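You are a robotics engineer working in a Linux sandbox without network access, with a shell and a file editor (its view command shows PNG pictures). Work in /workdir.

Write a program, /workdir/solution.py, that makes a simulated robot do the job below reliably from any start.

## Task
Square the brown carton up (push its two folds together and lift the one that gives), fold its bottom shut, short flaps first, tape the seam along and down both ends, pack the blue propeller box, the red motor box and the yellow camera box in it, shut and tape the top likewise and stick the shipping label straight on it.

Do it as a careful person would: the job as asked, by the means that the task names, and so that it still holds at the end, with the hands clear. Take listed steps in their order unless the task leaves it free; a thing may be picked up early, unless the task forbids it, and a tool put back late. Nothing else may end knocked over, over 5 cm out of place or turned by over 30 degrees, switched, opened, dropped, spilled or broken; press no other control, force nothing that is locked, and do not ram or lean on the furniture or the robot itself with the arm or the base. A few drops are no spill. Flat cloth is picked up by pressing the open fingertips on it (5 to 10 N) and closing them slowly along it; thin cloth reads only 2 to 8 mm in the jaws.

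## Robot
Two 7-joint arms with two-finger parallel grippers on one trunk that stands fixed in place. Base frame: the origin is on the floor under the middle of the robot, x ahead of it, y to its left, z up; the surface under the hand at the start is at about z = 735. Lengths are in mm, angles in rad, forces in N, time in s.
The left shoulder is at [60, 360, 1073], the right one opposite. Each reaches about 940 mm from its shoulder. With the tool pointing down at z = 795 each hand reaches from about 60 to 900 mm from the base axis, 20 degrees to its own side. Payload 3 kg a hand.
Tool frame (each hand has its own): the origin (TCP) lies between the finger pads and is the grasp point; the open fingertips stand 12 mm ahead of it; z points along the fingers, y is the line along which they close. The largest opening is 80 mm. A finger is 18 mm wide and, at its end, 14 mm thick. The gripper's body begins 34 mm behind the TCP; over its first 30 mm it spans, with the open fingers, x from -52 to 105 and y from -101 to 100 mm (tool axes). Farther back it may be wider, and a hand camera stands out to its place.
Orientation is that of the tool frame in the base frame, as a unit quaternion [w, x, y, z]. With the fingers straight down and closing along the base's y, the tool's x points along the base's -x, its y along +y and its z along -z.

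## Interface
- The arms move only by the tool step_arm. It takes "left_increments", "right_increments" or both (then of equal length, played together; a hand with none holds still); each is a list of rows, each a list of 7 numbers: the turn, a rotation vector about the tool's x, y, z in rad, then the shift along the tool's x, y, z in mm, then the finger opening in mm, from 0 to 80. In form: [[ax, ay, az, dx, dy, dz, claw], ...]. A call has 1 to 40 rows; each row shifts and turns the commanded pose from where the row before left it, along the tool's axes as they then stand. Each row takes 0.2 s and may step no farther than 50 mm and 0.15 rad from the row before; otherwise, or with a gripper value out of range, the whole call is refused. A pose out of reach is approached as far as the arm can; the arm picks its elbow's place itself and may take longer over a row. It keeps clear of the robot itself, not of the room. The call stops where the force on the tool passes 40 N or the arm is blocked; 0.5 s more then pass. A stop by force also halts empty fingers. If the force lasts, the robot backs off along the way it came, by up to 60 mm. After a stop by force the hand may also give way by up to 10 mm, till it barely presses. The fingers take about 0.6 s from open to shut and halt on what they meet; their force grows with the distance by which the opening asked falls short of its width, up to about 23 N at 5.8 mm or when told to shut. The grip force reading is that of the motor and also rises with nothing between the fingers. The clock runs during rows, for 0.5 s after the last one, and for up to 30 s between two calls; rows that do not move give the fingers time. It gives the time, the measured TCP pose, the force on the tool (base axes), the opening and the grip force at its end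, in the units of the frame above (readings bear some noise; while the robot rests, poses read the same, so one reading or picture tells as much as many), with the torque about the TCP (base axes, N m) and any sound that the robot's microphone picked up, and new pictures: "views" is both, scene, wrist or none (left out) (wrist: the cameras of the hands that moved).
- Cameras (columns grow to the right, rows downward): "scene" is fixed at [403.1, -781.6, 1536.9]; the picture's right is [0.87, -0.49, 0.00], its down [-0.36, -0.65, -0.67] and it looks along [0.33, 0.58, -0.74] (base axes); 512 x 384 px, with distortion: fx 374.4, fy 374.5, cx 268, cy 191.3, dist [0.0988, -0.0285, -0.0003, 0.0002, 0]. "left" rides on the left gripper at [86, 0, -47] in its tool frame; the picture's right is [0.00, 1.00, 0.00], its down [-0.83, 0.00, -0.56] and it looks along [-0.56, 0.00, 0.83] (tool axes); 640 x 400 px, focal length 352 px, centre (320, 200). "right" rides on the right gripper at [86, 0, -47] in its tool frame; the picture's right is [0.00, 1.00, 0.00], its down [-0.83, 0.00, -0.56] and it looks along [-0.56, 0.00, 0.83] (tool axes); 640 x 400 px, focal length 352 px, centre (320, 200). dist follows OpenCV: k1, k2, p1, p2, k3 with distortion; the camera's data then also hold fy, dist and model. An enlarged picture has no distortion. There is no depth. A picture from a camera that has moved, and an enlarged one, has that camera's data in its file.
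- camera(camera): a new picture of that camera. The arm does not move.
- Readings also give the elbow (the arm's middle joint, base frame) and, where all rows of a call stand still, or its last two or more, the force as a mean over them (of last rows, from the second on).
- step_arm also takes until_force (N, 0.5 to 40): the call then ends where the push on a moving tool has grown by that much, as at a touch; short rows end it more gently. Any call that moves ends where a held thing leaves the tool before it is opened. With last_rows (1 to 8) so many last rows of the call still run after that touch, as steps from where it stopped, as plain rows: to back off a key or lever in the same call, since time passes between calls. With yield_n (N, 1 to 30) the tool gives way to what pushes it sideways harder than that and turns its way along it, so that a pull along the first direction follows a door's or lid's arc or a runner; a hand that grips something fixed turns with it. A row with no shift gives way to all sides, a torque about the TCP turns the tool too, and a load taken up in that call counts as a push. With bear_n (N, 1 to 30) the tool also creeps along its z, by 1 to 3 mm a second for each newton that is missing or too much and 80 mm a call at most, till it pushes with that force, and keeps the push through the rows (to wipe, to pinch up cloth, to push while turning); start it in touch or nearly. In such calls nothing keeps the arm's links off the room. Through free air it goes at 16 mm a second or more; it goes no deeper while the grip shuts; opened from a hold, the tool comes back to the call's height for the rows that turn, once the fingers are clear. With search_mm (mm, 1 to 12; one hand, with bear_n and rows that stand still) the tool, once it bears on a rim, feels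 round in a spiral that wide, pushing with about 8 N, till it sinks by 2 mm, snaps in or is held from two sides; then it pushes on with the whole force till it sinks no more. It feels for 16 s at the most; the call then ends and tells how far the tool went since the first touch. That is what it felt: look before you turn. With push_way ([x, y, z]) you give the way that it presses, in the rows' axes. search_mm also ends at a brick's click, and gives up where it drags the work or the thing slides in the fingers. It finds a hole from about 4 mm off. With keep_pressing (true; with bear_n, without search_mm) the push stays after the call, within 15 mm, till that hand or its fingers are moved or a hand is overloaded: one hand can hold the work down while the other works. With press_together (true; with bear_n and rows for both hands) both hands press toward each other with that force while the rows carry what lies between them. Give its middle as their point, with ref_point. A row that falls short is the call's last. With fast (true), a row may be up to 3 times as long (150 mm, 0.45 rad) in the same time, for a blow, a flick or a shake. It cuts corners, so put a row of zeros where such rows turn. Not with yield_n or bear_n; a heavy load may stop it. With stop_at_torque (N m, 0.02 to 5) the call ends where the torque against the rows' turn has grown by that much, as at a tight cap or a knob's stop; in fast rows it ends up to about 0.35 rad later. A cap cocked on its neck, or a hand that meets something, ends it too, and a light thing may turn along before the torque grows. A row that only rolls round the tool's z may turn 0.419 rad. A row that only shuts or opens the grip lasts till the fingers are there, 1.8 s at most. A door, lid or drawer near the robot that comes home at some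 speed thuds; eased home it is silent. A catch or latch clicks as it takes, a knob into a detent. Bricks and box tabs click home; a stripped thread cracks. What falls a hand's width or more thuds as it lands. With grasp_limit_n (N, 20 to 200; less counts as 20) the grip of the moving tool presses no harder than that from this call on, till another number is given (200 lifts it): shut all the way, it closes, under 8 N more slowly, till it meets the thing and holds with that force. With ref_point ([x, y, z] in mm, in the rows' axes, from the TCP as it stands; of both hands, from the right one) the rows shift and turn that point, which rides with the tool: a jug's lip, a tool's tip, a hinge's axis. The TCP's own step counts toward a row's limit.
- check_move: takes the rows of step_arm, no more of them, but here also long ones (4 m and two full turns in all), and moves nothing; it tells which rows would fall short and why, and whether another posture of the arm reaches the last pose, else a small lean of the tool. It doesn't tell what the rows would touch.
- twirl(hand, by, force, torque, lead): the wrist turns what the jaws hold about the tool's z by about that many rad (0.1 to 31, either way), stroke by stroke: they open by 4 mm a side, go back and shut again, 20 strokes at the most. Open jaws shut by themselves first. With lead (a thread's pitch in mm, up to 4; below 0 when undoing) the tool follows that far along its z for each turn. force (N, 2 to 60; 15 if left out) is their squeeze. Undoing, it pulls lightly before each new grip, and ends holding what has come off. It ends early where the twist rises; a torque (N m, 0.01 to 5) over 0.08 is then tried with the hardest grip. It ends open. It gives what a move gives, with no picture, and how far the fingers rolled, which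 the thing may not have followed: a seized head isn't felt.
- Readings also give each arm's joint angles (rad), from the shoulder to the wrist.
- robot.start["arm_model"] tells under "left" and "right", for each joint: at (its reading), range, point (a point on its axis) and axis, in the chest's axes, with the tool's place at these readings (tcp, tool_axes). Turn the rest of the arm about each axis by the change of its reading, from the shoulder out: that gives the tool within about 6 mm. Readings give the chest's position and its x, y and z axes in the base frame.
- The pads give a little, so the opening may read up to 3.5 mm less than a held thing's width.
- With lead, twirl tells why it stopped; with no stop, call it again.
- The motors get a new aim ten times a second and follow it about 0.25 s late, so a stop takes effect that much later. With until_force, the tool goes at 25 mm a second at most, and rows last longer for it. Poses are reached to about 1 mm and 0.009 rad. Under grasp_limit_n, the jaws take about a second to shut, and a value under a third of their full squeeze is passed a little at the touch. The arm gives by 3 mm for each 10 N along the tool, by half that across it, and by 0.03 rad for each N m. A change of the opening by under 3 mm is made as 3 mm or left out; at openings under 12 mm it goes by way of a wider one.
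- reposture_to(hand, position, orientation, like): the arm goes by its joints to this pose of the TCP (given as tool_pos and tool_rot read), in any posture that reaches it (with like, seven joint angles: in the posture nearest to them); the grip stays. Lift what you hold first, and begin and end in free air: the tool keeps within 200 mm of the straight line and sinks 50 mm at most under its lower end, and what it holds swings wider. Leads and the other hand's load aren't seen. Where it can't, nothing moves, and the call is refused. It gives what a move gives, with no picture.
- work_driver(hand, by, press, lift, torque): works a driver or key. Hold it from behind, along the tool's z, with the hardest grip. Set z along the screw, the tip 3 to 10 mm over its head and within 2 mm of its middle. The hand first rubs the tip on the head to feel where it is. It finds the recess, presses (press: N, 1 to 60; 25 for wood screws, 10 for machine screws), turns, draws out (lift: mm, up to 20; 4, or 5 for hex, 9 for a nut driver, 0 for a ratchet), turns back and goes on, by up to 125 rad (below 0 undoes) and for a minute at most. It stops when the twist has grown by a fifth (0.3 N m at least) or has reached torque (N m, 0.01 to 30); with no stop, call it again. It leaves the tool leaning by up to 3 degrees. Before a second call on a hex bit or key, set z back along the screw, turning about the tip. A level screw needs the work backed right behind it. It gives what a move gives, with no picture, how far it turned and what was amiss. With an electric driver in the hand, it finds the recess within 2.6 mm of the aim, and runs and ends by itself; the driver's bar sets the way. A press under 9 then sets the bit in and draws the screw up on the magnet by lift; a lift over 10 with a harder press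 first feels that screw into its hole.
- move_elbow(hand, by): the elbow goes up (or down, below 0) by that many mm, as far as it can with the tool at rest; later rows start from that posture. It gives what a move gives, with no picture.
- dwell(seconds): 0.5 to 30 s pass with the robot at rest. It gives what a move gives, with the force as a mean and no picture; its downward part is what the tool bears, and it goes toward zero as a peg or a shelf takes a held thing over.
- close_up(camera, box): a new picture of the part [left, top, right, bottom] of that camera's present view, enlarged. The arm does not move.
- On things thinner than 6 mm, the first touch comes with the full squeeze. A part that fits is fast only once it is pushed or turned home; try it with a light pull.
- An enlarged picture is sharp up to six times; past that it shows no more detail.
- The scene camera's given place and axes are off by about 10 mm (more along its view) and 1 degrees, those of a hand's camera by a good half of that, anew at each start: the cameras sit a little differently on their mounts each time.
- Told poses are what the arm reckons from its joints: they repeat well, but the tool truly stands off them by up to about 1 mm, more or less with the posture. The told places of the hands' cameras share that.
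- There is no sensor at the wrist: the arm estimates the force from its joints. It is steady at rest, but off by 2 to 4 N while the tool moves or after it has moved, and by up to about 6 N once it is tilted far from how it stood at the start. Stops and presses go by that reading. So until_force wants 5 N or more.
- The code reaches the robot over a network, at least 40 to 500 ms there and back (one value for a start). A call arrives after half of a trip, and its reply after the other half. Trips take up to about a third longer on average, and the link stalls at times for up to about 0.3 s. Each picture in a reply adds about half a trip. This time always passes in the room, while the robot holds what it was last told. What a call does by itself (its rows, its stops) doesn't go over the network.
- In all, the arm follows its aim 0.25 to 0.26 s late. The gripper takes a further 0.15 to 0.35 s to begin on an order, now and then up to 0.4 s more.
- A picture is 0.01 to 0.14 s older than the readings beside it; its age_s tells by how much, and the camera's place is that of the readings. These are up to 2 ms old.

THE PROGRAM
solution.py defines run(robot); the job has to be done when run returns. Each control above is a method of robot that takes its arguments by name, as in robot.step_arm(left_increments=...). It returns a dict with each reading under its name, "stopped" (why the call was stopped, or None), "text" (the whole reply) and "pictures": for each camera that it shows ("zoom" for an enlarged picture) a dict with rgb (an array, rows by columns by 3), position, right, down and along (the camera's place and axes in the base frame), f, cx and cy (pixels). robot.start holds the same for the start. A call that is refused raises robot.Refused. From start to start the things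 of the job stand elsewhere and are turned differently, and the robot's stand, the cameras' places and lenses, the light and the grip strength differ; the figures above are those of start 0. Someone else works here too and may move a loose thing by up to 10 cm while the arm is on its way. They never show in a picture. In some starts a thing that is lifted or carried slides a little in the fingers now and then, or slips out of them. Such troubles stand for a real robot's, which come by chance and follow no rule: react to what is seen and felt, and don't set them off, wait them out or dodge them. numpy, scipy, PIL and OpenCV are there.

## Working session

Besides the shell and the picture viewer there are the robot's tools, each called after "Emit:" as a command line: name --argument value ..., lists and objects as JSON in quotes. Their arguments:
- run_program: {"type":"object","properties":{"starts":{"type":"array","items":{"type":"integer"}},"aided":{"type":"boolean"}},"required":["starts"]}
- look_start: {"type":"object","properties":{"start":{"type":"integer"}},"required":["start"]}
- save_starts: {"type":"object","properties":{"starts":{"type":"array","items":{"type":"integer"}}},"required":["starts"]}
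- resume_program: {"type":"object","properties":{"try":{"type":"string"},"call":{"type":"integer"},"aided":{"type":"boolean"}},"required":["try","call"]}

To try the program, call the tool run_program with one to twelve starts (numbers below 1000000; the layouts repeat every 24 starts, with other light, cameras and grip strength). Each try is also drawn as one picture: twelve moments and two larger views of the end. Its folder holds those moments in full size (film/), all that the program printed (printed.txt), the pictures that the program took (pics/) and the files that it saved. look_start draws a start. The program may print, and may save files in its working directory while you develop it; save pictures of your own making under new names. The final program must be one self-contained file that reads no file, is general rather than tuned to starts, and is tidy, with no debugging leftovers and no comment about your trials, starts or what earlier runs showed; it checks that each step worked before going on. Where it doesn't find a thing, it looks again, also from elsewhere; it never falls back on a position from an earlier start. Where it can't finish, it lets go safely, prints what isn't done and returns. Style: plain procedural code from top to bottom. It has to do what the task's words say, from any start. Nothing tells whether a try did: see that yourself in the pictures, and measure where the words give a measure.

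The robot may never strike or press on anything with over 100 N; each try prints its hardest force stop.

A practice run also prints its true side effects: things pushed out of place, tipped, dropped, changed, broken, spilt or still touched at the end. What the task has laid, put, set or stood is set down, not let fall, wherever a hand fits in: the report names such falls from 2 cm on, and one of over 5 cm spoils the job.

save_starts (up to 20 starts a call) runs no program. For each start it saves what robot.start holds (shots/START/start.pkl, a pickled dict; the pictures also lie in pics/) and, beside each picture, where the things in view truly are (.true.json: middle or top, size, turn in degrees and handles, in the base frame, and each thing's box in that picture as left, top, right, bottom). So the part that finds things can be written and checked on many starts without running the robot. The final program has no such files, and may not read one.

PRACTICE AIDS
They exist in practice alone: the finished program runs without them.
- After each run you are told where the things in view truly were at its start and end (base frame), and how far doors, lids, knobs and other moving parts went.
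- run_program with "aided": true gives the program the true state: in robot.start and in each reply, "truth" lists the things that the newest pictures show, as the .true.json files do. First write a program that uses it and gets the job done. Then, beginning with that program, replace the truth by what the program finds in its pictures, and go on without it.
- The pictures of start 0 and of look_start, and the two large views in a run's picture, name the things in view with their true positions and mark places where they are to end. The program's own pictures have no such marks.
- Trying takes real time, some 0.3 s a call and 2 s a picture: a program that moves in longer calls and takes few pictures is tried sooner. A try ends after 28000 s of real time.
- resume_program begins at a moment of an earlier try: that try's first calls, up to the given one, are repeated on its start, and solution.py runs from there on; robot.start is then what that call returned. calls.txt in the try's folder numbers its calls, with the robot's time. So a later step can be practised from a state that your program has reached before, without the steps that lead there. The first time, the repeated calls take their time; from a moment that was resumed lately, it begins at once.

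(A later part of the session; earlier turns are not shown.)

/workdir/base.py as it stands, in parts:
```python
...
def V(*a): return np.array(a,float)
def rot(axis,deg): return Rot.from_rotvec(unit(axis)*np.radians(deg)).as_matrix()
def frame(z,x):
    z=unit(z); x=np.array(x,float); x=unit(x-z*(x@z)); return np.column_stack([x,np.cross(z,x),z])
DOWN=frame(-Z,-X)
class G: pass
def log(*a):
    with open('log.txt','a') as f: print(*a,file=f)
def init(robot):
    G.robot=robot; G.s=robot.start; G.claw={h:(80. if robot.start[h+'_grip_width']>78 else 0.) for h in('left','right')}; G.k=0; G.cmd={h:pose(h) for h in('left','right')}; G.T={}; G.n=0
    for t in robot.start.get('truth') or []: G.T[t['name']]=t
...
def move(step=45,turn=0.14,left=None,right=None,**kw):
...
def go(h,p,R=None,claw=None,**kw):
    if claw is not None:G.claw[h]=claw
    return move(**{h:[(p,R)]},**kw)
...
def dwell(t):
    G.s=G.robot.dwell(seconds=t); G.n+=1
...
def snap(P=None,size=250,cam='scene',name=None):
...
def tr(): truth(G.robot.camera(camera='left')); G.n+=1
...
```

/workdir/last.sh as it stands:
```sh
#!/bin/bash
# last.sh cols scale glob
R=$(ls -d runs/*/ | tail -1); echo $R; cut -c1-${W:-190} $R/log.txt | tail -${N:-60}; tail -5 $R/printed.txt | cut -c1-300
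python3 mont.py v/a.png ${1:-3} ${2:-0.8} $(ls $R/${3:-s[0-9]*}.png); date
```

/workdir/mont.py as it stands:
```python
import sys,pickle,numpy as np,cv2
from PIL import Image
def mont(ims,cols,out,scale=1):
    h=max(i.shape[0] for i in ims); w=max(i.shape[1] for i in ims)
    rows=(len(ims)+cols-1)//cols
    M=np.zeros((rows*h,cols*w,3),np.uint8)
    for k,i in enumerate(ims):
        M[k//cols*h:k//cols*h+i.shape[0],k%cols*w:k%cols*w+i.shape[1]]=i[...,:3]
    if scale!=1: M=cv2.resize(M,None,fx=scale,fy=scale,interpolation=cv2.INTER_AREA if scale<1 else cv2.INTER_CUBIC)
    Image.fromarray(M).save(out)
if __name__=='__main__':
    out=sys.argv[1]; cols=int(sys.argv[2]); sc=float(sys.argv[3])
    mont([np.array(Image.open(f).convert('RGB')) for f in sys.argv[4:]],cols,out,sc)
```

Emit:
run_program --starts '[8]' --aided true

```text
start 8: the program ran to its end; ended at 58 s after 66 calls; force stops 2, the hardest at 44 N; side effects: none; picture: runs/016_start8/film.png
truly, at the start (base frame, mm): brown carton middle [705.0, -70.0, 737.0], turned -90.0 degrees; blue propeller box middle [747.0, 333.0, 750.0], turned 92.0 degrees; brown carton inside top [660.0, -70.0, 823.0], turned -90.0 degrees; red motor box middle [651.0, 280.0, 752.0], turned -178.0 degrees; yellow camera box middle [554.0, 326.0, 752.0], turned -17.0 degrees; shipping label middle [805.0, 185.0, 810.0], turned -90.0 degrees; brown carton back bottom flap middle [611.0, -240.0, 747.0], turned to 0.0 degrees (shut 90.0, open 0.0); brown carton back wall middle [705.0, -240.0, 747.0], turned to 178.0 degrees (shut 90.0, open 0.0); brown carton front bottom flap middle [611.0, -70.0, 737.0], turned to 0.0 degrees (shut 90.0, open 0.0); brown carton left bottom flap middle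 [615.0, -35.0, 744.0], turned to 0.0 degrees (shut 90.0, open 0.0); brown carton left wall middle [705.0, -35.0, 744.0], turned to 2.0 degrees (shut 90.0, open 0.0); brown carton back top flap middle [799.0, -240.0, 747.0], turned to 0.0 degrees (shut 90.0, open 0.0); brown carton front top flap middle [799.0, -70.0, 737.0], turned to 0.0 degrees (shut 90.0, open 0.0); brown carton left top flap middle [795.0, -35.0, 744.0], turned to 0.0 degrees (shut 90.0, open 0.0); red tape gun middle [719.0, -488.0, 764.0], turned 5.0 degrees
truly, at the end (base frame, mm): brown carton middle [637.0, -23.0, 737.0], turned -91.0 degrees; blue propeller box middle [747.0, 333.0, 750.0], turned 92.0 degrees; red motor box middle [651.0, 280.0, 752.0], turned -178.0 degrees; yellow camera box middle [554.0, 326.0, 752.0], turned -17.0 degrees; shipping label middle [805.0, 185.0, 810.0], turned -90.0 degrees; brown carton back wall middle [635.0, -186.0, 788.0], turned to 163.8 degrees (shut 90.0, open 0.0); brown carton back bottom flap middle [541.0, -185.0, 788.0], turned to 0.1 degrees (shut 90.0, open 0.0); brown carton back top flap middle [729.0, -187.0, 788.0], turned to 0.0 degrees (shut 90.0, open 0.0); brown carton left bottom flap middle [548.0, 17.0, 764.0], turned to 0.0 degrees (shut 90.0, open 0.0); brown carton left wall middle [637.0, 16.0, 764.0], turned to 16.2 degrees (shut 90.0, open 0.0); red tape gun middle [719.0, -488.0, 764.0], turned 5.0 degrees; brown carton front bottom flap middle [543.0, -22.0, 737.0], turned to 0.1 degrees (shut 90.0, open 0.0); brown carton front top flap middle [731.0, -24.0, 737.0], turned to 0.1 degrees (shut 90.0, open 0.0); brown carton left top flap middle [727.0, 15.0, 764.0], turned to 0.0 degrees (shut 90.0, open 0.0); label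 feeder middle [831.0, 185.0, 772.0], turned -90.0 degrees
truly, parts that move: brown carton back bottom flap turns from 90 (shut) to 0 (open) degrees: 0 at the start, 0 to 0.1 on the way, 0.1 at the end; brown carton back wall turns from 90 (shut) to 0 (open) degrees: 178 at the start, 110.8 to 178 on the way, 163.8 at the end; brown carton front bottom flap turns from 90 (shut) to 0 (open) degrees: 0 at the start, 0 to 0.1 on the way, 0.1 at the end; brown carton left bottom flap turns from 90 (shut) to 0 (open) degrees: 0 at the start, 0 to 0 on the way, 0 at the end; brown carton left wall turns from 90 (shut) to 0 (open) degrees: 2 at the start, 2 to 69.2 on the way, 16.2 at the end; brown carton back top flap turns from 90 (shut) to 0 (open) degrees: 0 at the start, 0 to 0 on the way, 0 at the end; brown carton front top flap turns from 90 (shut) to 0 (open) degrees: 0 at the start, 0 to 0.1 on the way, 0.1 at the end; brown carton left top flap turns from 90 (shut) to 0 (open) degrees: 0 at the start, 0 to 0 on the way, 0 at the end
```

```bash
cd /workdir && N=90 W=150 ./last.sh 3 1
```

```text
runs/016_start8/
#1 t2 left to [520. 200. 950.] err [-0.2 -0.2 -0.2] [0.  0.1 0. ] F [-0.4, -1.2, -1.6] g 79.9 0.1 
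#1 t2 right to [ 705. -145.  766.] err [-0.2  0.2 -0.1] [0.  0.1 0. ] F [-1.4, 0.2, 0.2] g 79.9 0.0 
#2 t3 right to [ 705. -145.  754.] err [0.4 0.2 6.2] [-0.3 -0.1 -0.1] F [-6.4, -1.6, 12.9] g 79.9 0.0 
    T ([705.0, -70.0, 737.0], -90.0, 0) bbF=0.0 btF=0.0 bW=178.0 fbF=0.0 ftF=0.0 lbF=0.0 ltF=0.0 lW=2.0
#4 t6 right to [ 625. -165.  754.] err [3.5 1.5 6.1] [-0.3 -0.6  0.2] F [4.8, 1.5, 11.8] g 79.9 0.0 
    T ([636.0, -87.0, 737.0], -91.0, 0) bbF=0.0 btF=0.0 bW=178.0 fbF=0.1 ftF=0.0 lbF=0.0 ltF=0.0 lW=2.0
#6 t7 right to [ 625. -165.  800.] err [-0.4  0.6 -0.4] [0. 0. 0.] F [-0.2, -0.2, -1.3] g 79.9 0.1 
    T ([634.0, -87.0, 737.0], -91.0, 0) bbF=0.0 btF=0.0 bW=178.0 fbF=0.1 ftF=0.0 lbF=0.0 ltF=0.0 lW=2.0
#8 t11 left to [636.  52. 767.] err [ 0.3 -0.3 -0.1] [0.2 0.1 0.2] F [-0.5, -2.5, -0.1] g 50.0 0.1 
#8 t11 right to [ 629. -350.  770.] err [ 0.1  0.2 -0.3] [-0.2  0.1 -0.1] F [1.1, -1.0, 0.2] g 79.9 0.1 
#9 t12 left to [636.  52. 752.] err [0.6 0.2 0.7] [0.2 0.1 0.2] F [0.9, -2.0, 0.5] g 50.0 0.1 
#9 t12 right to [ 629. -350.  758.] err [-0.1  0.4 -0.3] [-0.2  0.1 -0.4] F [-0.6, -0.9, 2.5] g 79.9 0.0 
#10 t14 left to [636.  25. 752.] err [ 3.8 13.9  1.1] [1.1 0.1 0.2] F [-3.4, 21.3, 4.3] g 50.1 0.6 
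#10 t14 right to [ 630. -323.  758.] err [  0.5 -13.3  -0.1] [-1. -0. -1.] F [-1.4, -26.1, -0.1] g 80.1 0.1 
    T ([637.0, -86.0, 737.0], -91.0, 0) bbF=0.0 btF=0.0 bW=178.0 fbF=0.1 ftF=0.0 lbF=0.0 ltF=0.0 lW=2.1
#12 t14 left to [636.  25. 752.] err [ 3.9 13.7  1.6] [ 1.1 -0.1  0.3] F [-3.3, 21.3, 4.2] g 50.1 0.1 
#12 t14 right to [ 630. -323.  764.] err [  1.1 -13.    0.3] [-1.  -0.1 -0.8] F [-0.5, -25.7, -1.6] g 80.1 0.5 
    T ([637.0, -86.0, 739.0], -91.0, 1) bbF=0.0 btF=0.0 bW=177.9 fbF=0.1 ftF=0.0 lbF=0.0 ltF=0.0 lW=2.1
#14 t15 left to [636.  26. 752.] err [ 4.  12.8  1.6] [ 1.1 -0.   0.2] F [-2.8, 20.4, 5.4] g 50.1 0.4 
#14 t15 right to [ 630. -324.  770.] err [  1.  -12.3   0.2] [-1.  -0.1 -0.8] F [0.0, -23.2, -2.4] g 80.1 0.6 
    T ([637.0, -85.0, 740.0], -91.0, 2) bbF=0.0 btF=0.0 bW=177.9 fbF=0.1 ftF=0.0 lbF=0.0 ltF=0.0 lW=2.1
#16 t16 left to [636.  30. 752.] err [4.  9.3 1.8] [ 0.9 -0.1  0.2] F [-1.3, 14.6, 5.4] g 50.1 0.4 
#16 t16 right to [ 630. -326.  779.] err [ 0.1 -9.   0.2] [-0.7 -0.  -0.7] F [0.2, -16.1, -0.8] g 80.1 0.5 
    T ([636.0, -85.0, 743.0], -91.0, 3) bbF=0.0 btF=0.0 bW=177.9 fbF=0.1 ftF=0.0 lbF=0.0 ltF=0.0 lW=2.1
#18 t18 left to [636.  34. 752.] err [3.1 6.3 1.8] [ 0.6 -0.   0.2] F [-1.2, 9.6, 4.7] g 50.0 0.3 
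#18 t18 right to [ 630. -329.  789.] err [-0.2 -6.4  0.6] [-0.9  0.  -0.3] F [-1.4, -11.8, -0.8] g 79.9 0.3 
    T ([636.0, -84.0, 745.0], -91.0, 4) bbF=0.0 btF=0.0 bW=177.9 fbF=0.1 ftF=0.0 lbF=0.0 ltF=0.0 lW=2.1
#20 t19 left to [636.  35. 752.] err [3.  6.4 1.8] [ 0.6 -0.   0.2] F [-1.6, 10.5, 5.5] g 50.0 0.5 
#20 t19 right to [ 630. -325.  806.] err [ 1.1 -7.7  1.1] [-1.1  0.  -0.4] F [-0.3, -16.2, -1.6] g 80.1 0.2 
    T ([636.0, -83.0, 750.0], -91.0, 6) bbF=0.0 btF=0.0 bW=177.9 fbF=0.1 ftF=0.0 lbF=0.0 ltF=0.0 lW=2.2
#22 t20 left to [636.  36. 752.] err [2.9 9.2 1.9] [ 0.9 -0.   0.3] F [-1.4, 16.1, 6.3] g 50.0 0.2 
#22 t20 right to [ 630. -314.  832.] err [  1.2 -10.9   2.6] [-1.4  0.1 -0.5] F [-1.5, -21.4, 2.3] g 80.1 0.4 
    T ([636.0, -78.0, 758.0], -91.0, 10) bbF=0.0 btF=0.0 bW=177.8 fbF=0.1 ftF=0.0 lbF=0.0 ltF=0.0 lW=2.2
#24 t23 left to [636.  37. 752.] err [2.7 7.9 3.1] [ 0.9 -0.   0. ] F [0.1, 2.0, 1.7] g 50.0 0.2 stopped in row 8 (left hand):  passed its limit at 40
#24 t23 right to [ 631. -287.  866.] err [  1.5 -10.6  -0.1] [-1.7 -0.3 -0.2] F [-1.0, -3.7, 0.9] g 79.9 0.0 stopped in row 8 (left hand):  passed its
    T ([636.0, -81.0, 738.0], -91.0, 1) bbF=0.1 btF=0.0 bW=142.6 fbF=0.1 ftF=0.1 lbF=0.0 ltF=0.0 lW=37.4
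#26 t25 left to [636.  38. 752.] err [2.9 9.8 3.7] [ 0.2 -0.3  0.2] F [-1.7, 15.9, 10.7] g 50.0 0.1 
#26 t25 right to [ 631. -251.  891.] err [ 1.4 -5.1  8.2] [-1.3 -0.3  0. ] F [0.2, -15.9, 13.1] g 79.9 0.2 
    T ([636.0, -81.0, 737.0], -91.0, 0) bbF=0.1 btF=0.0 bW=123.3 fbF=0.1 ftF=0.1 lbF=0.0 ltF=0.0 lW=56.8
#28 t27 left to [636.  40. 752.] err [ 4.1 11.6  3.3] [ 0.4 -0.4  0.3] F [-0.6, 20.1, 8.7] g 50.0 0.1 
#28 t27 right to [ 632. -219.  902.] err [ 1.7 -4.8 13.2] [-1.9 -0.3 -0.2] F [-3.6, -15.0, 22.7] g 79.9 0.0 
    T ([636.0, -81.0, 737.0], -91.0, 0) bbF=0.1 btF=0.0 bW=110.9 fbF=0.1 ftF=0.1 lbF=0.0 ltF=0.0 lW=69.2
   snap s01
    T ([636.0, -81.0, 737.0], -91.0, 0) bbF=0.1 btF=0.0 bW=110.8 fbF=0.1 ftF=0.1 lbF=0.0 ltF=0.0 lW=69.2 rbF=-0.1 rW=69.2
#31 t29 right to [ 632. -216.  893.] err [ 3.2 -9.2 21.1] [-3.3 -0.3 -0.6] F [-1.3, -3.5, 2.6] g 79.9 0.1 stopped in row 3 (right hand):  passed its l
    T ([637.0, -81.0, 737.0], -91.0, 0) bbF=0.1 btF=0.0 bW=111.2 fbF=0.1 ftF=0.1 lbF=0.0 ltF=0.0 lW=68.8 rbF=-0.1 rW=68.8
#33 t31 left to [500. 170. 900.] err [2.4 9.2 2. ] [ 0.4 -0.5  0.5] F [-0.6, -1.1, -0.2] g 50.0 0.1 
    T ([637.0, -23.0, 737.0], -91.0, 0) bbF=0.1 btF=0.0 bW=163.8 fbF=0.1 ftF=0.1 lbF=0.0 ltF=0.0 lW=16.2 rbF=-0.1 rW=16.2
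#35 t33 right to [ 632. -195.  899.] err [-0.3  1.6  0.5] [ 0.7 -0.1  0.4] F [-0.4, -1.4, 1.5] g 79.9 0.0 
    T ([637.0, -23.0, 737.0], -91.0, 0) bbF=0.1 btF=0.0 bW=163.8 fbF=0.1 ftF=0.1 lbF=0.0 ltF=0.0 lW=16.2 rbF=-0.1 rW=16.2
#37 t34 right to [ 633. -165.  900.] err [-0.2  1.7  0.5] [ 0.6 -0.1  0.4] F [-0.3, -1.5, 0.0] g 79.9 0.0 
    T ([637.0, -23.0, 737.0], -91.0, 0) bbF=0.1 btF=0.0 bW=163.8 fbF=0.1 ftF=0.1 lbF=0.0 ltF=0.0 lW=16.2 rbF=-0.1 rW=16.2
#39 t36 right to [ 633. -136.  901.] err [-1.   1.1  1.6] [ 0.7 -0.1  0.4] F [-0.4, -0.5, 0.1] g 79.9 0.1 
    T ([637.0, -23.0, 737.0], -91.0, 0) bbF=0.1 btF=0.0 bW=163.8 fbF=0.1 ftF=0.1 lbF=0.0 ltF=0.0 lW=16.2 rbF=-0.1 rW=16.2
#41 t37 right to [ 634. -107.  893.] err [-0.9  1.5  1.4] [ 0.6 -0.1  0.4] F [0.1, -0.9, 0.5] g 79.9 0.1 
    T ([637.0, -23.0, 737.0], -91.0, 0) bbF=0.1 btF=0.0 bW=163.8 fbF=0.1 ftF=0.1 lbF=0.0 ltF=0.0 lW=16.2 rbF=-0.1 rW=16.2
#43 t38 right to [634. -80. 881.] err [-0.3  1.9  1.9] [ 0.7 -0.1  0.4] F [-0.2, -1.9, 0.2] g 79.9 0.1 
    T ([637.0, -23.0, 737.0], -91.0, 0) bbF=0.1 btF=0.0 bW=163.8 fbF=0.1 ftF=0.1 lbF=0.0 ltF=0.0 lW=16.2 rbF=-0.1 rW=16.2
#45 t40 right to [635. -56. 864.] err [-0.7  2.3  2.2] [ 0.7 -0.   0.3] F [-0.7, -0.6, 0.7] g 79.9 0.0 
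    T ([637.0, -23.0, 737.0], -91.0, 0) bbF=0.1 btF=0.0 bW=163.8 fbF=0.1 ftF=0.1 lbF=0.0 ltF=0.0 lW=16.2 rbF=-0.1 rW=16.2
   snap s02
    T ([637.0, -23.0, 737.0], -91.0, 0) bbF=0.1 btF=0.0 bW=163.8 fbF=0.1 ftF=0.1 lbF=0.0 ltF=0.0 lW=16.2
#48 t42 right to [634. -88. 889.] err [-1.   1.3  1.2] [ 0.7 -0.1  0.4] F [-1.0, 1.2, -1.5] g 79.9 0.1 
    T ([637.0, -23.0, 737.0], -91.0, 0) bbF=0.1 btF=0.0 bW=163.8 fbF=0.1 ftF=0.1 lbF=0.0 ltF=0.0 lW=16.2
#50 t44 right to [ 634. -115.  901.] err [-0.1  1.4  1.1] [ 0.7 -0.   0.3] F [-0.9, 1.4, -0.5] g 79.9 0.0 
    T ([637.0, -23.0, 737.0], -91.0, 0) bbF=0.1 btF=0.0 bW=163.8 fbF=0.1 ftF=0.1 lbF=0.0 ltF=0.0 lW=16.2
#52 t45 right to [ 633. -144.  909.] err [-1.   1.8  1.5] [ 0.7 -0.1  0.4] F [-1.2, 1.2, 0.0] g 79.9 0.0 
    T ([637.0, -23.0, 737.0], -91.0, 0) bbF=0.1 btF=0.0 bW=163.8 fbF=0.1 ftF=0.1 lbF=0.0 ltF=0.0 lW=16.2
#54 t46 right to [ 632. -173.  911.] err [0.1 1.7 1.1] [ 0.7 -0.1  0.4] F [-1.1, 1.8, 0.7] g 79.9 0.1 
    T ([637.0, -23.0, 737.0], -91.0, 0) bbF=0.1 btF=0.0 bW=163.8 fbF=0.1 ftF=0.1 lbF=0.0 ltF=0.0 lW=16.2
#56 t48 right to [ 632. -203.  910.] err [-0.3  1.2  0.8] [ 0.7 -0.   0.3] F [-0.4, 2.7, -0.2] g 79.9 0.0 
    T ([637.0, -23.0, 737.0], -91.0, 0) bbF=0.1 btF=0.0 bW=163.8 fbF=0.1 ftF=0.1 lbF=0.0 ltF=0.0 lW=16.2
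#58 t50 right to [ 631. -231.  904.] err [-0.3  1.3  0.3] [ 0.7 -0.   0.3] F [0.2, 1.7, 0.1] g 79.9 0.0 
    T ([637.0, -23.0, 737.0], -91.0, 0) bbF=0.1 btF=0.0 bW=163.8 fbF=0.1 ftF=0.1 lbF=0.0 ltF=0.0 lW=16.2
#60 t51 right to [ 631. -258.  892.] err [-0.   1.1 -0.8] [ 0.7 -0.1  0.4] F [-0.2, 1.7, 0.2] g 79.9 0.2 
    T ([637.0, -23.0, 737.0], -91.0, 0) bbF=0.1 btF=0.0 bW=163.8 fbF=0.1 ftF=0.1 lbF=0.0 ltF=0.0 lW=16.2
#62 t52 right to [ 631. -283.  877.] err [-0.2  1.3 -1.4] [ 0.7 -0.1  0.4] F [0.5, 1.7, 1.5] g 79.9 0.1 
    T ([637.0, -23.0, 737.0], -91.0, 0) bbF=0.1 btF=0.0 bW=163.8 fbF=0.1 ftF=0.1 lbF=0.0 ltF=0.0 lW=16.2
    T ([637.0, -23.0, 737.0], -91.0, 0) bbF=0.1 btF=0.0 bW=163.8 fbF=0.1 ftF=0.1 lbF=0.0 ltF=0.0 lW=16.2
   snap s03
    T ([637.0, -23.0, 737.0], -91.0, 0) bbF=0.1 btF=0.0 bW=163.8 fbF=0.1 ftF=0.1 lbF=0.0 ltF=0.0 lW=16.2
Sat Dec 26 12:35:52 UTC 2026
```

View /workdir/v/a.png

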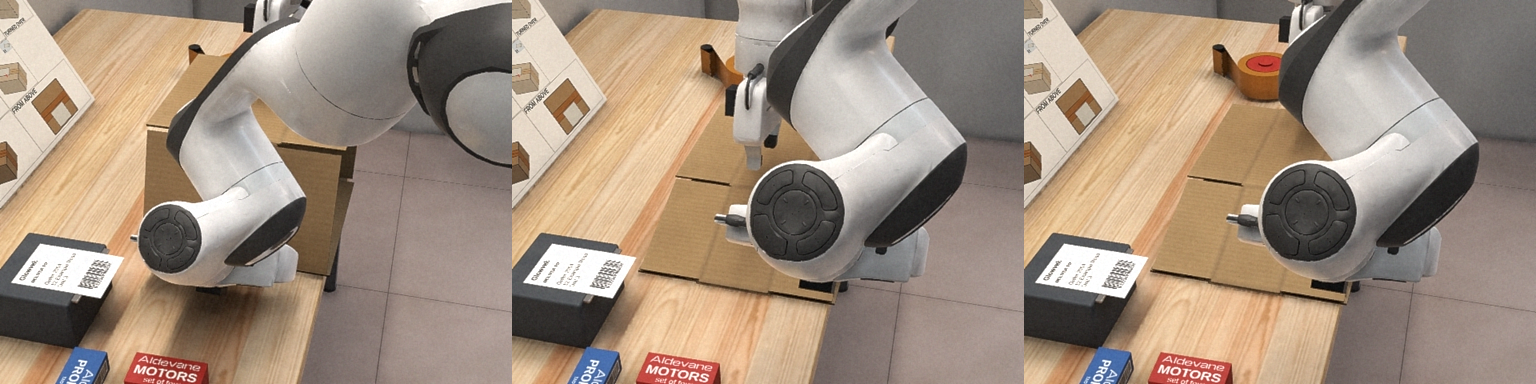

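```bash
cd /workdir; cat base.py > solution.py && cat >> solution.py <<'E'
def run(robot):
    init(robot)
    move(right=[([705,-145,800],DOWN,80),([705,-145,766],)],left=[([520,200,950],)])
    go('right',[705,-145,754],step=3)
    go('right',[625,-165,754],step=10)
    go('right',[625,-165,800]); tr()
    c=G.T['brown carton']; Rc=rot(Z,c['yaw']+90); A=V(*c['centre'][:2],735)+Rc@V(0,120,0)
    def L(a,pre,up=0):
        return A+Rc@V(0,max(9,52-60/np.tan(np.radians(a)))-pre,15+up),Rc@frame(-Z,Y),50
    def C(a,pre,dn=0,t=6):
        a=np.radians(a); R=Rc@rot(X,t)@DOWN; c=A+Rc@V(0,-240-170*np.cos(a)+pre,170*np.sin(a)+7.7*max(0,np.cos(a))-dn)
        return c-V(0,0,80*np.sin(np.radians(t)))-R@V(0,-40,12),R,80
    move(left=[L(2,-12,100),L(2,-12,15)],right=[C(2,-12,-100),C(2,-12,-14)])
    move(left=[L(2,-12)],right=[C(2,-12,-2)],step=3)
    move(left=[L(2,15)],right=[C(2,15,-2)],step=8); tr()
    for a,pre in [(4,15),(6,14),(9,10),(14,6),(20,5),(30,5),(45,5),(53,5),(60,5),(70,5),(80,5),(90,5)]:
        move(left=[L(a,pre)],right=[C(a,pre,-2)],step=6,turn=.06); tr()
    snap([625,-80,800],280)
    for k in range(4):
        dwell(20); log(G.s['time_s'],G.s['left_contact_force'],G.s['right_contact_force'],G.s['right_tool_pos']); tr()
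    for a in (80,70,60,53,45,30):
        move(left=[L(a,0)],right=[C(a,-3,-2)],step=8); tr()
    dwell(10); tr(); snap([625,-80,800],280)
E
```

```text
(no output)
```

Emit:
run_program --starts '[8]' --aided true

```text
start 8: the program ran to its end; ended at 134 s after 57 calls; force stops 0; side effects: none; picture: runs/017_start8/film.png
truly, at the start (base frame, mm): brown carton middle [705.0, -70.0, 737.0], turned -90.0 degrees; blue propeller box middle [747.0, 333.0, 750.0], turned 92.0 degrees; brown carton inside top [660.0, -70.0, 823.0], turned -90.0 degrees; red motor box middle [651.0, 280.0, 752.0], turned -178.0 degrees; yellow camera box middle [554.0, 326.0, 752.0], turned -17.0 degrees; shipping label middle [805.0, 185.0, 810.0], turned -90.0 degrees; brown carton back bottom flap middle [611.0, -240.0, 747.0], turned to 0.0 degrees (shut 90.0, open 0.0); brown carton back wall middle [705.0, -240.0, 747.0], turned to 178.0 degrees (shut 90.0, open 0.0); brown carton front bottom flap middle [611.0, -70.0, 737.0], turned to 0.0 degrees (shut 90.0, open 0.0); brown carton left bottom flap middle [615.0, -35.0, 744.0], turned to 0.0 degrees (shut 90.0, open 0.0); brown carton left wall middle [705.0, -35.0, 744.0], turned to 2.0 degrees (shut 90.0, open 0.0); brown carton back top flap middle [799.0, -240.0, 747.0], turned to 0.0 degrees (shut 90.0, open 0.0); brown carton front top flap middle [799.0, -70.0, 737.0], turned to 0.0 degrees (shut 90.0, open 0.0); brown carton left top flap middle [795.0, -35.0, 744.0], turned to 0.0 degrees (shut 90.0, open 0.0); red tape gun middle [719.0, -488.0, 764.0], turned 5.0 degrees
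truly, at the end (base frame, mm): brown carton middle [634.0, -89.0, 737.0], turned -91.0 degrees; blue propeller box middle [747.0, 333.0, 750.0], turned 92.0 degrees; red motor box middle [651.0, 280.0, 752.0], turned -178.0 degrees; yellow camera box middle [554.0, 326.0, 752.0], turned -17.0 degrees; shipping label middle [805.0, 185.0, 810.0], turned -90.0 degrees; brown carton back wall middle [631.0, -239.0, 822.0], turned to 151.6 degrees (shut 90.0, open 0.0); brown carton left wall middle [635.0, -43.0, 781.0], turned to 28.4 degrees (shut 90.0, open 0.0); brown carton right bottom flap middle [541.0, -283.0, 777.0], turned to -0.0 degrees (shut 90.0, open 0.0); brown carton back bottom flap middle [537.0, -237.0, 822.0], turned to 0.0 degrees (shut 90.0, open 0.0); brown carton back top flap middle [725.0, -240.0, 822.0], turned to 0.0 degrees (shut 90.0, open 0.0); brown carton left top flap middle [725.0, -45.0, 781.0], turned to 0.0 degrees (shut 90.0, open 0.0); brown carton left bottom flap middle [545.0, -42.0, 781.0], turned to 0.0 degrees (shut 90.0, open 0.0); brown carton front top flap middle [728.0, -91.0, 737.0], turned to 0.1 degrees (shut 90.0, open 0.0); brown carton front bottom flap middle [540.0, -88.0, 737.0], turned to 0.1 degrees (shut 90.0, open 0.0); red tape gun middle [719.0, -488.0, 764.0], turned 5.0 degrees; label feeder middle [831.0, 185.0, 772.0], turned -90.0 degrees
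truly, parts that move: brown carton back bottom flap turns from 90 (shut) to 0 (open) degrees: 0 at the start, 0 to 0 on the way, 0 at the end; brown carton back wall turns from 90 (shut) to 0 (open) degrees: 178 at the start, 87.9 to 178 on the way, 151.6 at the end; brown carton front bottom flap turns from 90 (shut) to 0 (open) degrees: 0 at the start, 0 to 0.1 on the way, 0.1 at the end; brown carton left bottom flap turns from 90 (shut) to 0 (open) degrees: 0 at the start, 0 to 0 on the way, 0 at the end; brown carton left wall turns from 90 (shut) to 0 (open) degrees: 2 at the start, 2 to 92.2 on the way, 28.4 at the end; brown carton back top flap turns from 90 (shut) to 0 (open) degrees: 0 at the start, 0 to 0 on the way, 0 at the end; brown carton front top flap turns from 90 (shut) to 0 (open) degrees: 0 at the start, 0 to 0.1 on the way, 0.1 at the end; brown carton left top flap turns from 90 (shut) to 0 (open) degrees: 0 at the start, 0 to 0 on the way, 0 at the end
```

```bash
cd /workdir && N=90 W=130 ./last.sh 3 1
```

```text
runs/017_start8/
#1 t2 left to [520. 200. 950.] err [-0.3 -0.8 -0.1] [0. 0. 0.] F [-0.1, -1.4, -1.8] g 79.9 0.1 
#1 t2 right to [ 705. -145.  766.] err [0.2 0.3 0. ] [0.  0.1 0. ] F [-1.0, -0.1, 0.4] g 79.9 0.0 
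#2 t3 right to [ 705. -145.  754.] err [0.8 0.3 6.3] [-0.3 -0.1 -0.1] F [-6.2, -1.6, 11.8] g 79.9 0.0 
#3 t6 right to [ 625. -165.  754.] err [3.9 1.4 6.4] [-0.3 -0.5  0.2] F [4.9, 0.9, 9.3] g 79.9 0.2 
#4 t7 right to [ 625. -165.  800.] err [-0.3  0.5 -0.6] [0. 0. 0.] F [0.4, 0.1, -1.0] g 79.9 0.1 
    T ([634.0, -88.0, 737.0], -91.0, 0) bbF=0.0 btF=0.0 bW=178.0 fbF=0.1 ftF=0.0 lbF=0.0 ltF=0.0 lW=2.0
#6 t10 left to [636.  53. 765.] err [ 0.2 -1.   0.3] [-0.1  0.1  0. ] F [-1.0, -3.1, 1.1] g 50.0 0.1 
#6 t10 right to [ 629. -351.  770.] err [-0.   0.3 -0.2] [-0.2  0.   0.2] F [-0.4, 0.5, -0.1] g 79.9 0.1 
#7 t12 left to [636.  53. 750.] err [ 0.2 -0.5  0.6] [-0.1  0.1  0. ] F [1.1, -2.0, 2.0] g 50.0 0.1 
#7 t12 right to [ 629. -351.  758.] err [ 0.3 -0.1 -0.3] [-0.2  0.   0.2] F [0.4, 0.2, 2.1] g 79.9 0.0 
#8 t13 left to [636.  26. 750.] err [ 2.6 13.4  0. ] [ 1.1  0.4 -0.1] F [-3.8, 28.8, 6.9] g 50.3 1.6 
#8 t13 right to [ 630. -324.  758.] err [  1.1 -15.    0.1] [-1.2 -0.  -0.6] F [-0.8, -29.7, 0.8] g 80.1 0.2 
    T ([636.0, -89.0, 737.0], -91.0, 0) bbF=0.0 btF=0.0 bW=177.7 fbF=0.1 ftF=0.0 lbF=0.0 ltF=0.0 lW=2.3
#10 t14 left to [636.  26. 750.] err [ 2.8 13.4  0. ] [ 1.1  0.4 -0.1] F [-2.6, 28.1, 5.8] g 50.3 0.9 
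#10 t14 right to [ 630. -324.  764.] err [  1.  -14.9   0.6] [-1.3 -0.  -0.6] F [-0.6, -28.9, -0.5] g 80.1 0.6 
    T ([636.0, -89.0, 737.0], -91.0, 0) bbF=0.0 btF=0.0 bW=175.5 fbF=0.1 ftF=0.0 lbF=0.0 ltF=0.0 lW=4.5
#12 t15 left to [636.  27. 750.] err [ 2.9 12.4  0. ] [ 0.9  0.4 -0.1] F [-0.6, 25.1, 5.4] g 50.3 1.4 
#12 t15 right to [ 630. -325.  770.] err [  1.  -14.1   0.6] [-1.3 -0.  -0.5] F [-0.2, -25.8, -0.2] g 80.1 0.3 
    T ([636.0, -89.0, 737.0], -91.0, 0) bbF=0.0 btF=0.0 bW=173.5 fbF=0.1 ftF=0.0 lbF=0.0 ltF=0.0 lW=6.5
#14 t16 left to [636.  31. 750.] err [ 2.5  8.5 -0.1] [ 0.7  0.4 -0.1] F [-1.9, 19.3, 4.3] g 50.3 1.4 
#14 t16 right to [ 630. -327.  779.] err [  0.6 -10.4   0.2] [-1.  -0.  -0.4] F [0.1, -17.8, -0.3] g 80.1 0.5 
    T ([636.0, -89.0, 737.0], -91.0, 0) bbF=0.0 btF=0.0 bW=170.7 fbF=0.1 ftF=0.0 lbF=0.0 ltF=0.0 lW=9.3
#16 t18 left to [636.  35. 750.] err [ 1.7  5.2 -0.1] [0.4 0.2 0. ] F [-0.3, 13.1, 2.6] g 50.3 0.5 
#16 t18 right to [ 630. -328.  793.] err [ 0.3 -6.5  0.6] [-0.6  0.1 -0.3] F [-0.3, -12.5, -0.8] g 79.9 0.3 
    T ([635.0, -89.0, 737.0], -91.0, 0) bbF=0.0 btF=0.0 bW=165.8 fbF=0.1 ftF=0.0 lbF=0.0 ltF=0.0 lW=14.2
#18 t19 left to [636.  36. 750.] err [ 1.2  4.6 -0.1] [0.3 0.3 0. ] F [-0.7, 10.0, 1.7] g 50.1 0.3 
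#18 t19 right to [ 630. -324.  810.] err [ 0.7 -5.7  0.4] [-0.6  0.1 -0.3] F [0.4, -12.0, -0.3] g 79.9 0.1 
    T ([635.0, -89.0, 737.0], -91.0, 0) bbF=0.0 btF=0.0 bW=160.0 fbF=0.1 ftF=0.0 lbF=0.0 ltF=0.0 lW=20.1
#20 t21 left to [636.  36. 750.] err [ 1.3  5.1 -0.4] [0.3 0.3 0.1] F [-0.4, 10.5, 1.6] g 50.1 0.3 
#20 t21 right to [ 630. -312.  836.] err [ 1.  -5.4  1.7] [-0.7  0.1 -0.1] F [-1.4, -12.2, 2.2] g 79.9 0.2 
    T ([635.0, -88.0, 737.0], -91.0, 0) bbF=0.0 btF=0.0 bW=149.7 fbF=0.1 ftF=0.0 lbF=0.0 ltF=0.0 lW=30.4
#22 t23 left to [636.  36. 750.] err [ 1.2  5.5 -0.7] [0.5 0.3 0.1] F [-0.1, 11.1, 0.8] g 50.1 0.2 
#22 t23 right to [ 631. -285.  870.] err [ 1.4 -5.1  3.7] [-1.  -0.  -0.2] F [-1.2, -11.9, 5.7] g 79.9 0.7 
    T ([635.0, -89.0, 737.0], -91.0, 0) bbF=0.0 btF=0.0 bW=134.4 fbF=0.1 ftF=0.0 lbF=0.0 ltF=0.0 lW=45.7
#24 t24 left to [636.  36. 750.] err [ 1.6  6.4 -0.6] [-0.9  0.1  0.2] F [-0.6, 14.3, 0.0] g 50.1 0.3 
#24 t24 right to [ 631. -267.  885.] err [ 1.2 -7.2  2.7] [-1.  -0.  -0.2] F [-1.8, -14.5, 6.9] g 80.1 0.4 
    T ([636.0, -89.0, 737.0], -91.0, 0) bbF=0.0 btF=0.0 bW=127.2 fbF=0.1 ftF=0.0 lbF=0.0 ltF=0.0 lW=52.9
#26 t26 left to [636.  44. 750.] err [1.9 3.5 3.1] [-1.5 -0.1  0.4] F [-2.3, 9.9, 4.3] g 50.0 0.0 
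#26 t26 right to [ 631. -249.  896.] err [ 1.5 -7.3  4.2] [-1.  -0.  -0.3] F [-1.9, -14.7, 5.4] g 79.9 0.2 
    T ([636.0, -89.0, 737.0], -91.0, 0) bbF=0.0 btF=0.0 bW=120.9 fbF=0.1 ftF=0.0 lbF=0.0 ltF=0.0 lW=59.1
#28 t28 left to [637.  57. 750.] err [2.5 2.6 7. ] [-2.  -0.4  0.2] F [-2.6, 8.3, 10.9] g 50.0 0.0 
#28 t28 right to [ 632. -223.  907.] err [ 1.4 -6.   5.9] [-1.2 -0.2 -0.3] F [-1.5, -13.4, 10.6] g 79.9 0.3 
    T ([636.0, -89.0, 737.0], -91.0, 0) bbF=0.0 btF=0.0 bW=110.4 fbF=0.1 ftF=0.1 lbF=0.0 ltF=0.0 lW=69.6
#30 t29 left to [637.  68. 750.] err [2.9 4.2 5.2] [-1.9 -0.2  0.4] F [-1.3, 10.8, 8.8] g 50.0 0.1 
#30 t29 right to [ 632. -194.  914.] err [ 1.6 -4.8  7.5] [-1.2 -0.  -0.3] F [-2.6, -10.6, 13.2] g 79.9 0.0 
    T ([636.0, -89.0, 737.0], -91.0, 0) bbF=0.0 btF=0.0 bW=100.0 fbF=0.1 ftF=0.1 lbF=0.0 ltF=0.0 lW=80.0
#32 t31 left to [637.  79. 750.] err [3.  5.1 4.1] [-2.  -0.2  0.4] F [0.9, 10.9, 8.1] g 50.0 0.0 
#32 t31 right to [ 633. -164.  915.] err [ 1.8 -4.   8.8] [-1.5 -0.3 -0.3] F [-2.8, -8.9, 16.8] g 79.9 0.0 
    T ([636.0, -89.0, 737.0], -91.0, 0) bbF=0.0 btF=0.0 bW=89.7 fbF=0.1 ftF=0.1 lbF=0.0 ltF=0.0 lW=90.3
   snap s01
    T ([636.0, -89.0, 737.0], -91.0, 0) bbF=0.0 btF=0.0 bW=89.7 fbF=0.1 ftF=0.1 lbF=0.0 ltF=0.0 lW=90.3
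51.8 [0.7, 9.9, 7.3] [-1.4, -8.7, 16.4] [635.0, -168.0, 923.7]
    T ([636.0, -91.0, 737.0], -91.0, 0) bbF=0.0 btF=0.0 bW=89.0 fbF=0.1 ftF=0.1 lbF=0.0 ltF=0.0 lW=91.1
72.4 [0.8, 8.9, 6.6] [-1.1, -8.3, 16.4] [635.0, -168.0, 923.7]
    T ([636.0, -92.0, 737.0], -91.0, 0) bbF=0.0 btF=0.0 bW=88.5 fbF=0.1 ftF=0.1 lbF=0.0 ltF=0.0 lW=91.5
93.1 [0.8, 8.1, 6.1] [-0.9, -8.1, 16.4] [635.1, -167.9, 923.7]
    T ([636.0, -93.0, 737.0], -91.0, 0) bbF=0.0 btF=0.0 bW=88.1 fbF=0.1 ftF=0.1 lbF=0.0 ltF=0.0 lW=91.9
113.8 [0.7, 7.6, 5.5] [-0.8, -7.8, 16.4] [635.1, -167.8, 923.7]
    T ([636.0, -94.0, 737.0], -91.0, 0) bbF=0.0 btF=0.0 bW=87.9 fbF=0.1 ftF=0.1 lbF=0.0 ltF=0.0 lW=92.2
#43 t116 left to [637.  73. 750.] err [ 0.2 -0.4  0.6] [-0.1  0.1  0.2] F [1.0, -1.7, -0.6] g 50.0 0.0 
#43 t116 right to [ 632. -202.  914.] err [ 2.4 -1.6  7.6] [-1.  -0.4  0.1] F [2.3, -1.3, 15.4] g 79.9 0.0 
    T ([636.0, -94.0, 737.0], -91.0, 0) bbF=0.0 btF=0.0 bW=100.0 fbF=0.1 ftF=0.1 lbF=0.0 ltF=0.0 lW=80.0
#45 t117 left to [637.  62. 750.] err [0.2 0.3 0.1] [-0.1  0.1  0.1] F [-0.9, 2.1, -0.2] g 50.0 0.2 
#45 t117 right to [ 632. -231.  907.] err [ 1.9 -2.5  5.5] [-0.8 -0.2  0.1] F [1.8, -3.6, 10.4] g 79.9 0.1 
    T ([635.0, -92.0, 737.0], -91.0, 0) bbF=0.0 btF=0.0 bW=111.0 fbF=0.1 ftF=0.1 lbF=0.0 ltF=0.0 lW=69.0
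#47 t118 left to [636.  49. 750.] err [0.6 0.3 0.4] [-0.3  0.   0.2] F [0.4, 4.7, 1.3] g 50.0 0.0 
#47 t118 right to [ 631. -257.  896.] err [ 1.8 -2.9  3.3] [-0.6 -0.1 -0. ] F [1.0, -3.5, 7.5] g 79.9 0.1 
    T ([635.0, -91.0, 737.0], -91.0, 0) bbF=0.0 btF=0.0 bW=121.4 fbF=0.1 ftF=0.1 lbF=0.0 ltF=0.0 lW=58.6
#49 t120 left to [636.  41. 750.] err [0. 1. 1.] [-0.1  0.1  0.1] F [0.6, 4.1, 1.1] g 50.0 0.1 
#49 t120 right to [ 631. -275.  885.] err [ 0.4 -2.1  1.2] [-0.3  0.1  0.1] F [-1.8, -2.1, 4.8] g 79.9 0.7 
    T ([634.0, -89.0, 737.0], -91.0, 0) bbF=0.0 btF=0.0 bW=129.1 fbF=0.1 ftF=0.1 lbF=0.0 ltF=0.0 lW=50.9
#51 t121 left to [636.  41. 750.] err [0.1 0.5 0.5] [0.  0.2 0.1] F [-0.1, 4.0, 2.2] g 50.0 0.4 
#51 t121 right to [ 630. -293.  870.] err [ 0.7 -0.9  0.7] [-0.2  0.   0.1] F [0.6, -0.7, 3.8] g 79.9 0.0 
    T ([634.0, -89.0, 737.0], -91.0, 0) bbF=0.0 btF=0.0 bW=136.7 fbF=0.1 ftF=0.1 lbF=0.0 ltF=0.0 lW=43.3
#53 t123 left to [636.  41. 750.] err [ 0.  -0.3 -0.1] [-0.1  0.1  0.1] F [-0.2, 1.6, 1.2] g 50.0 0.2 
#53 t123 right to [ 630. -320.  836.] err [-0.5 -0.5 -0.7] [-0.   0.2  0.2] F [-0.9, 0.7, 1.3] g 79.9 0.0 
    T ([634.0, -89.0, 737.0], -91.0, 0) bbF=0.0 btF=0.0 bW=151.6 fbF=0.1 ftF=0.1 lbF=0.0 ltF=0.0 lW=28.4
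    T ([634.0, -89.0, 737.0], -91.0, 0) bbF=0.0 btF=0.0 bW=151.6 fbF=0.1 ftF=0.1 lbF=0.0 ltF=0.0 lW=28.4
   snap s02
    T ([634.0, -89.0, 737.0], -91.0, 0) bbF=0.0 btF=0.0 bW=151.6 fbF=0.1 ftF=0.1 lbF=0.0 ltF=0.0 lW=28.4 rbF=-0.0
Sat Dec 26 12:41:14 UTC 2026
```

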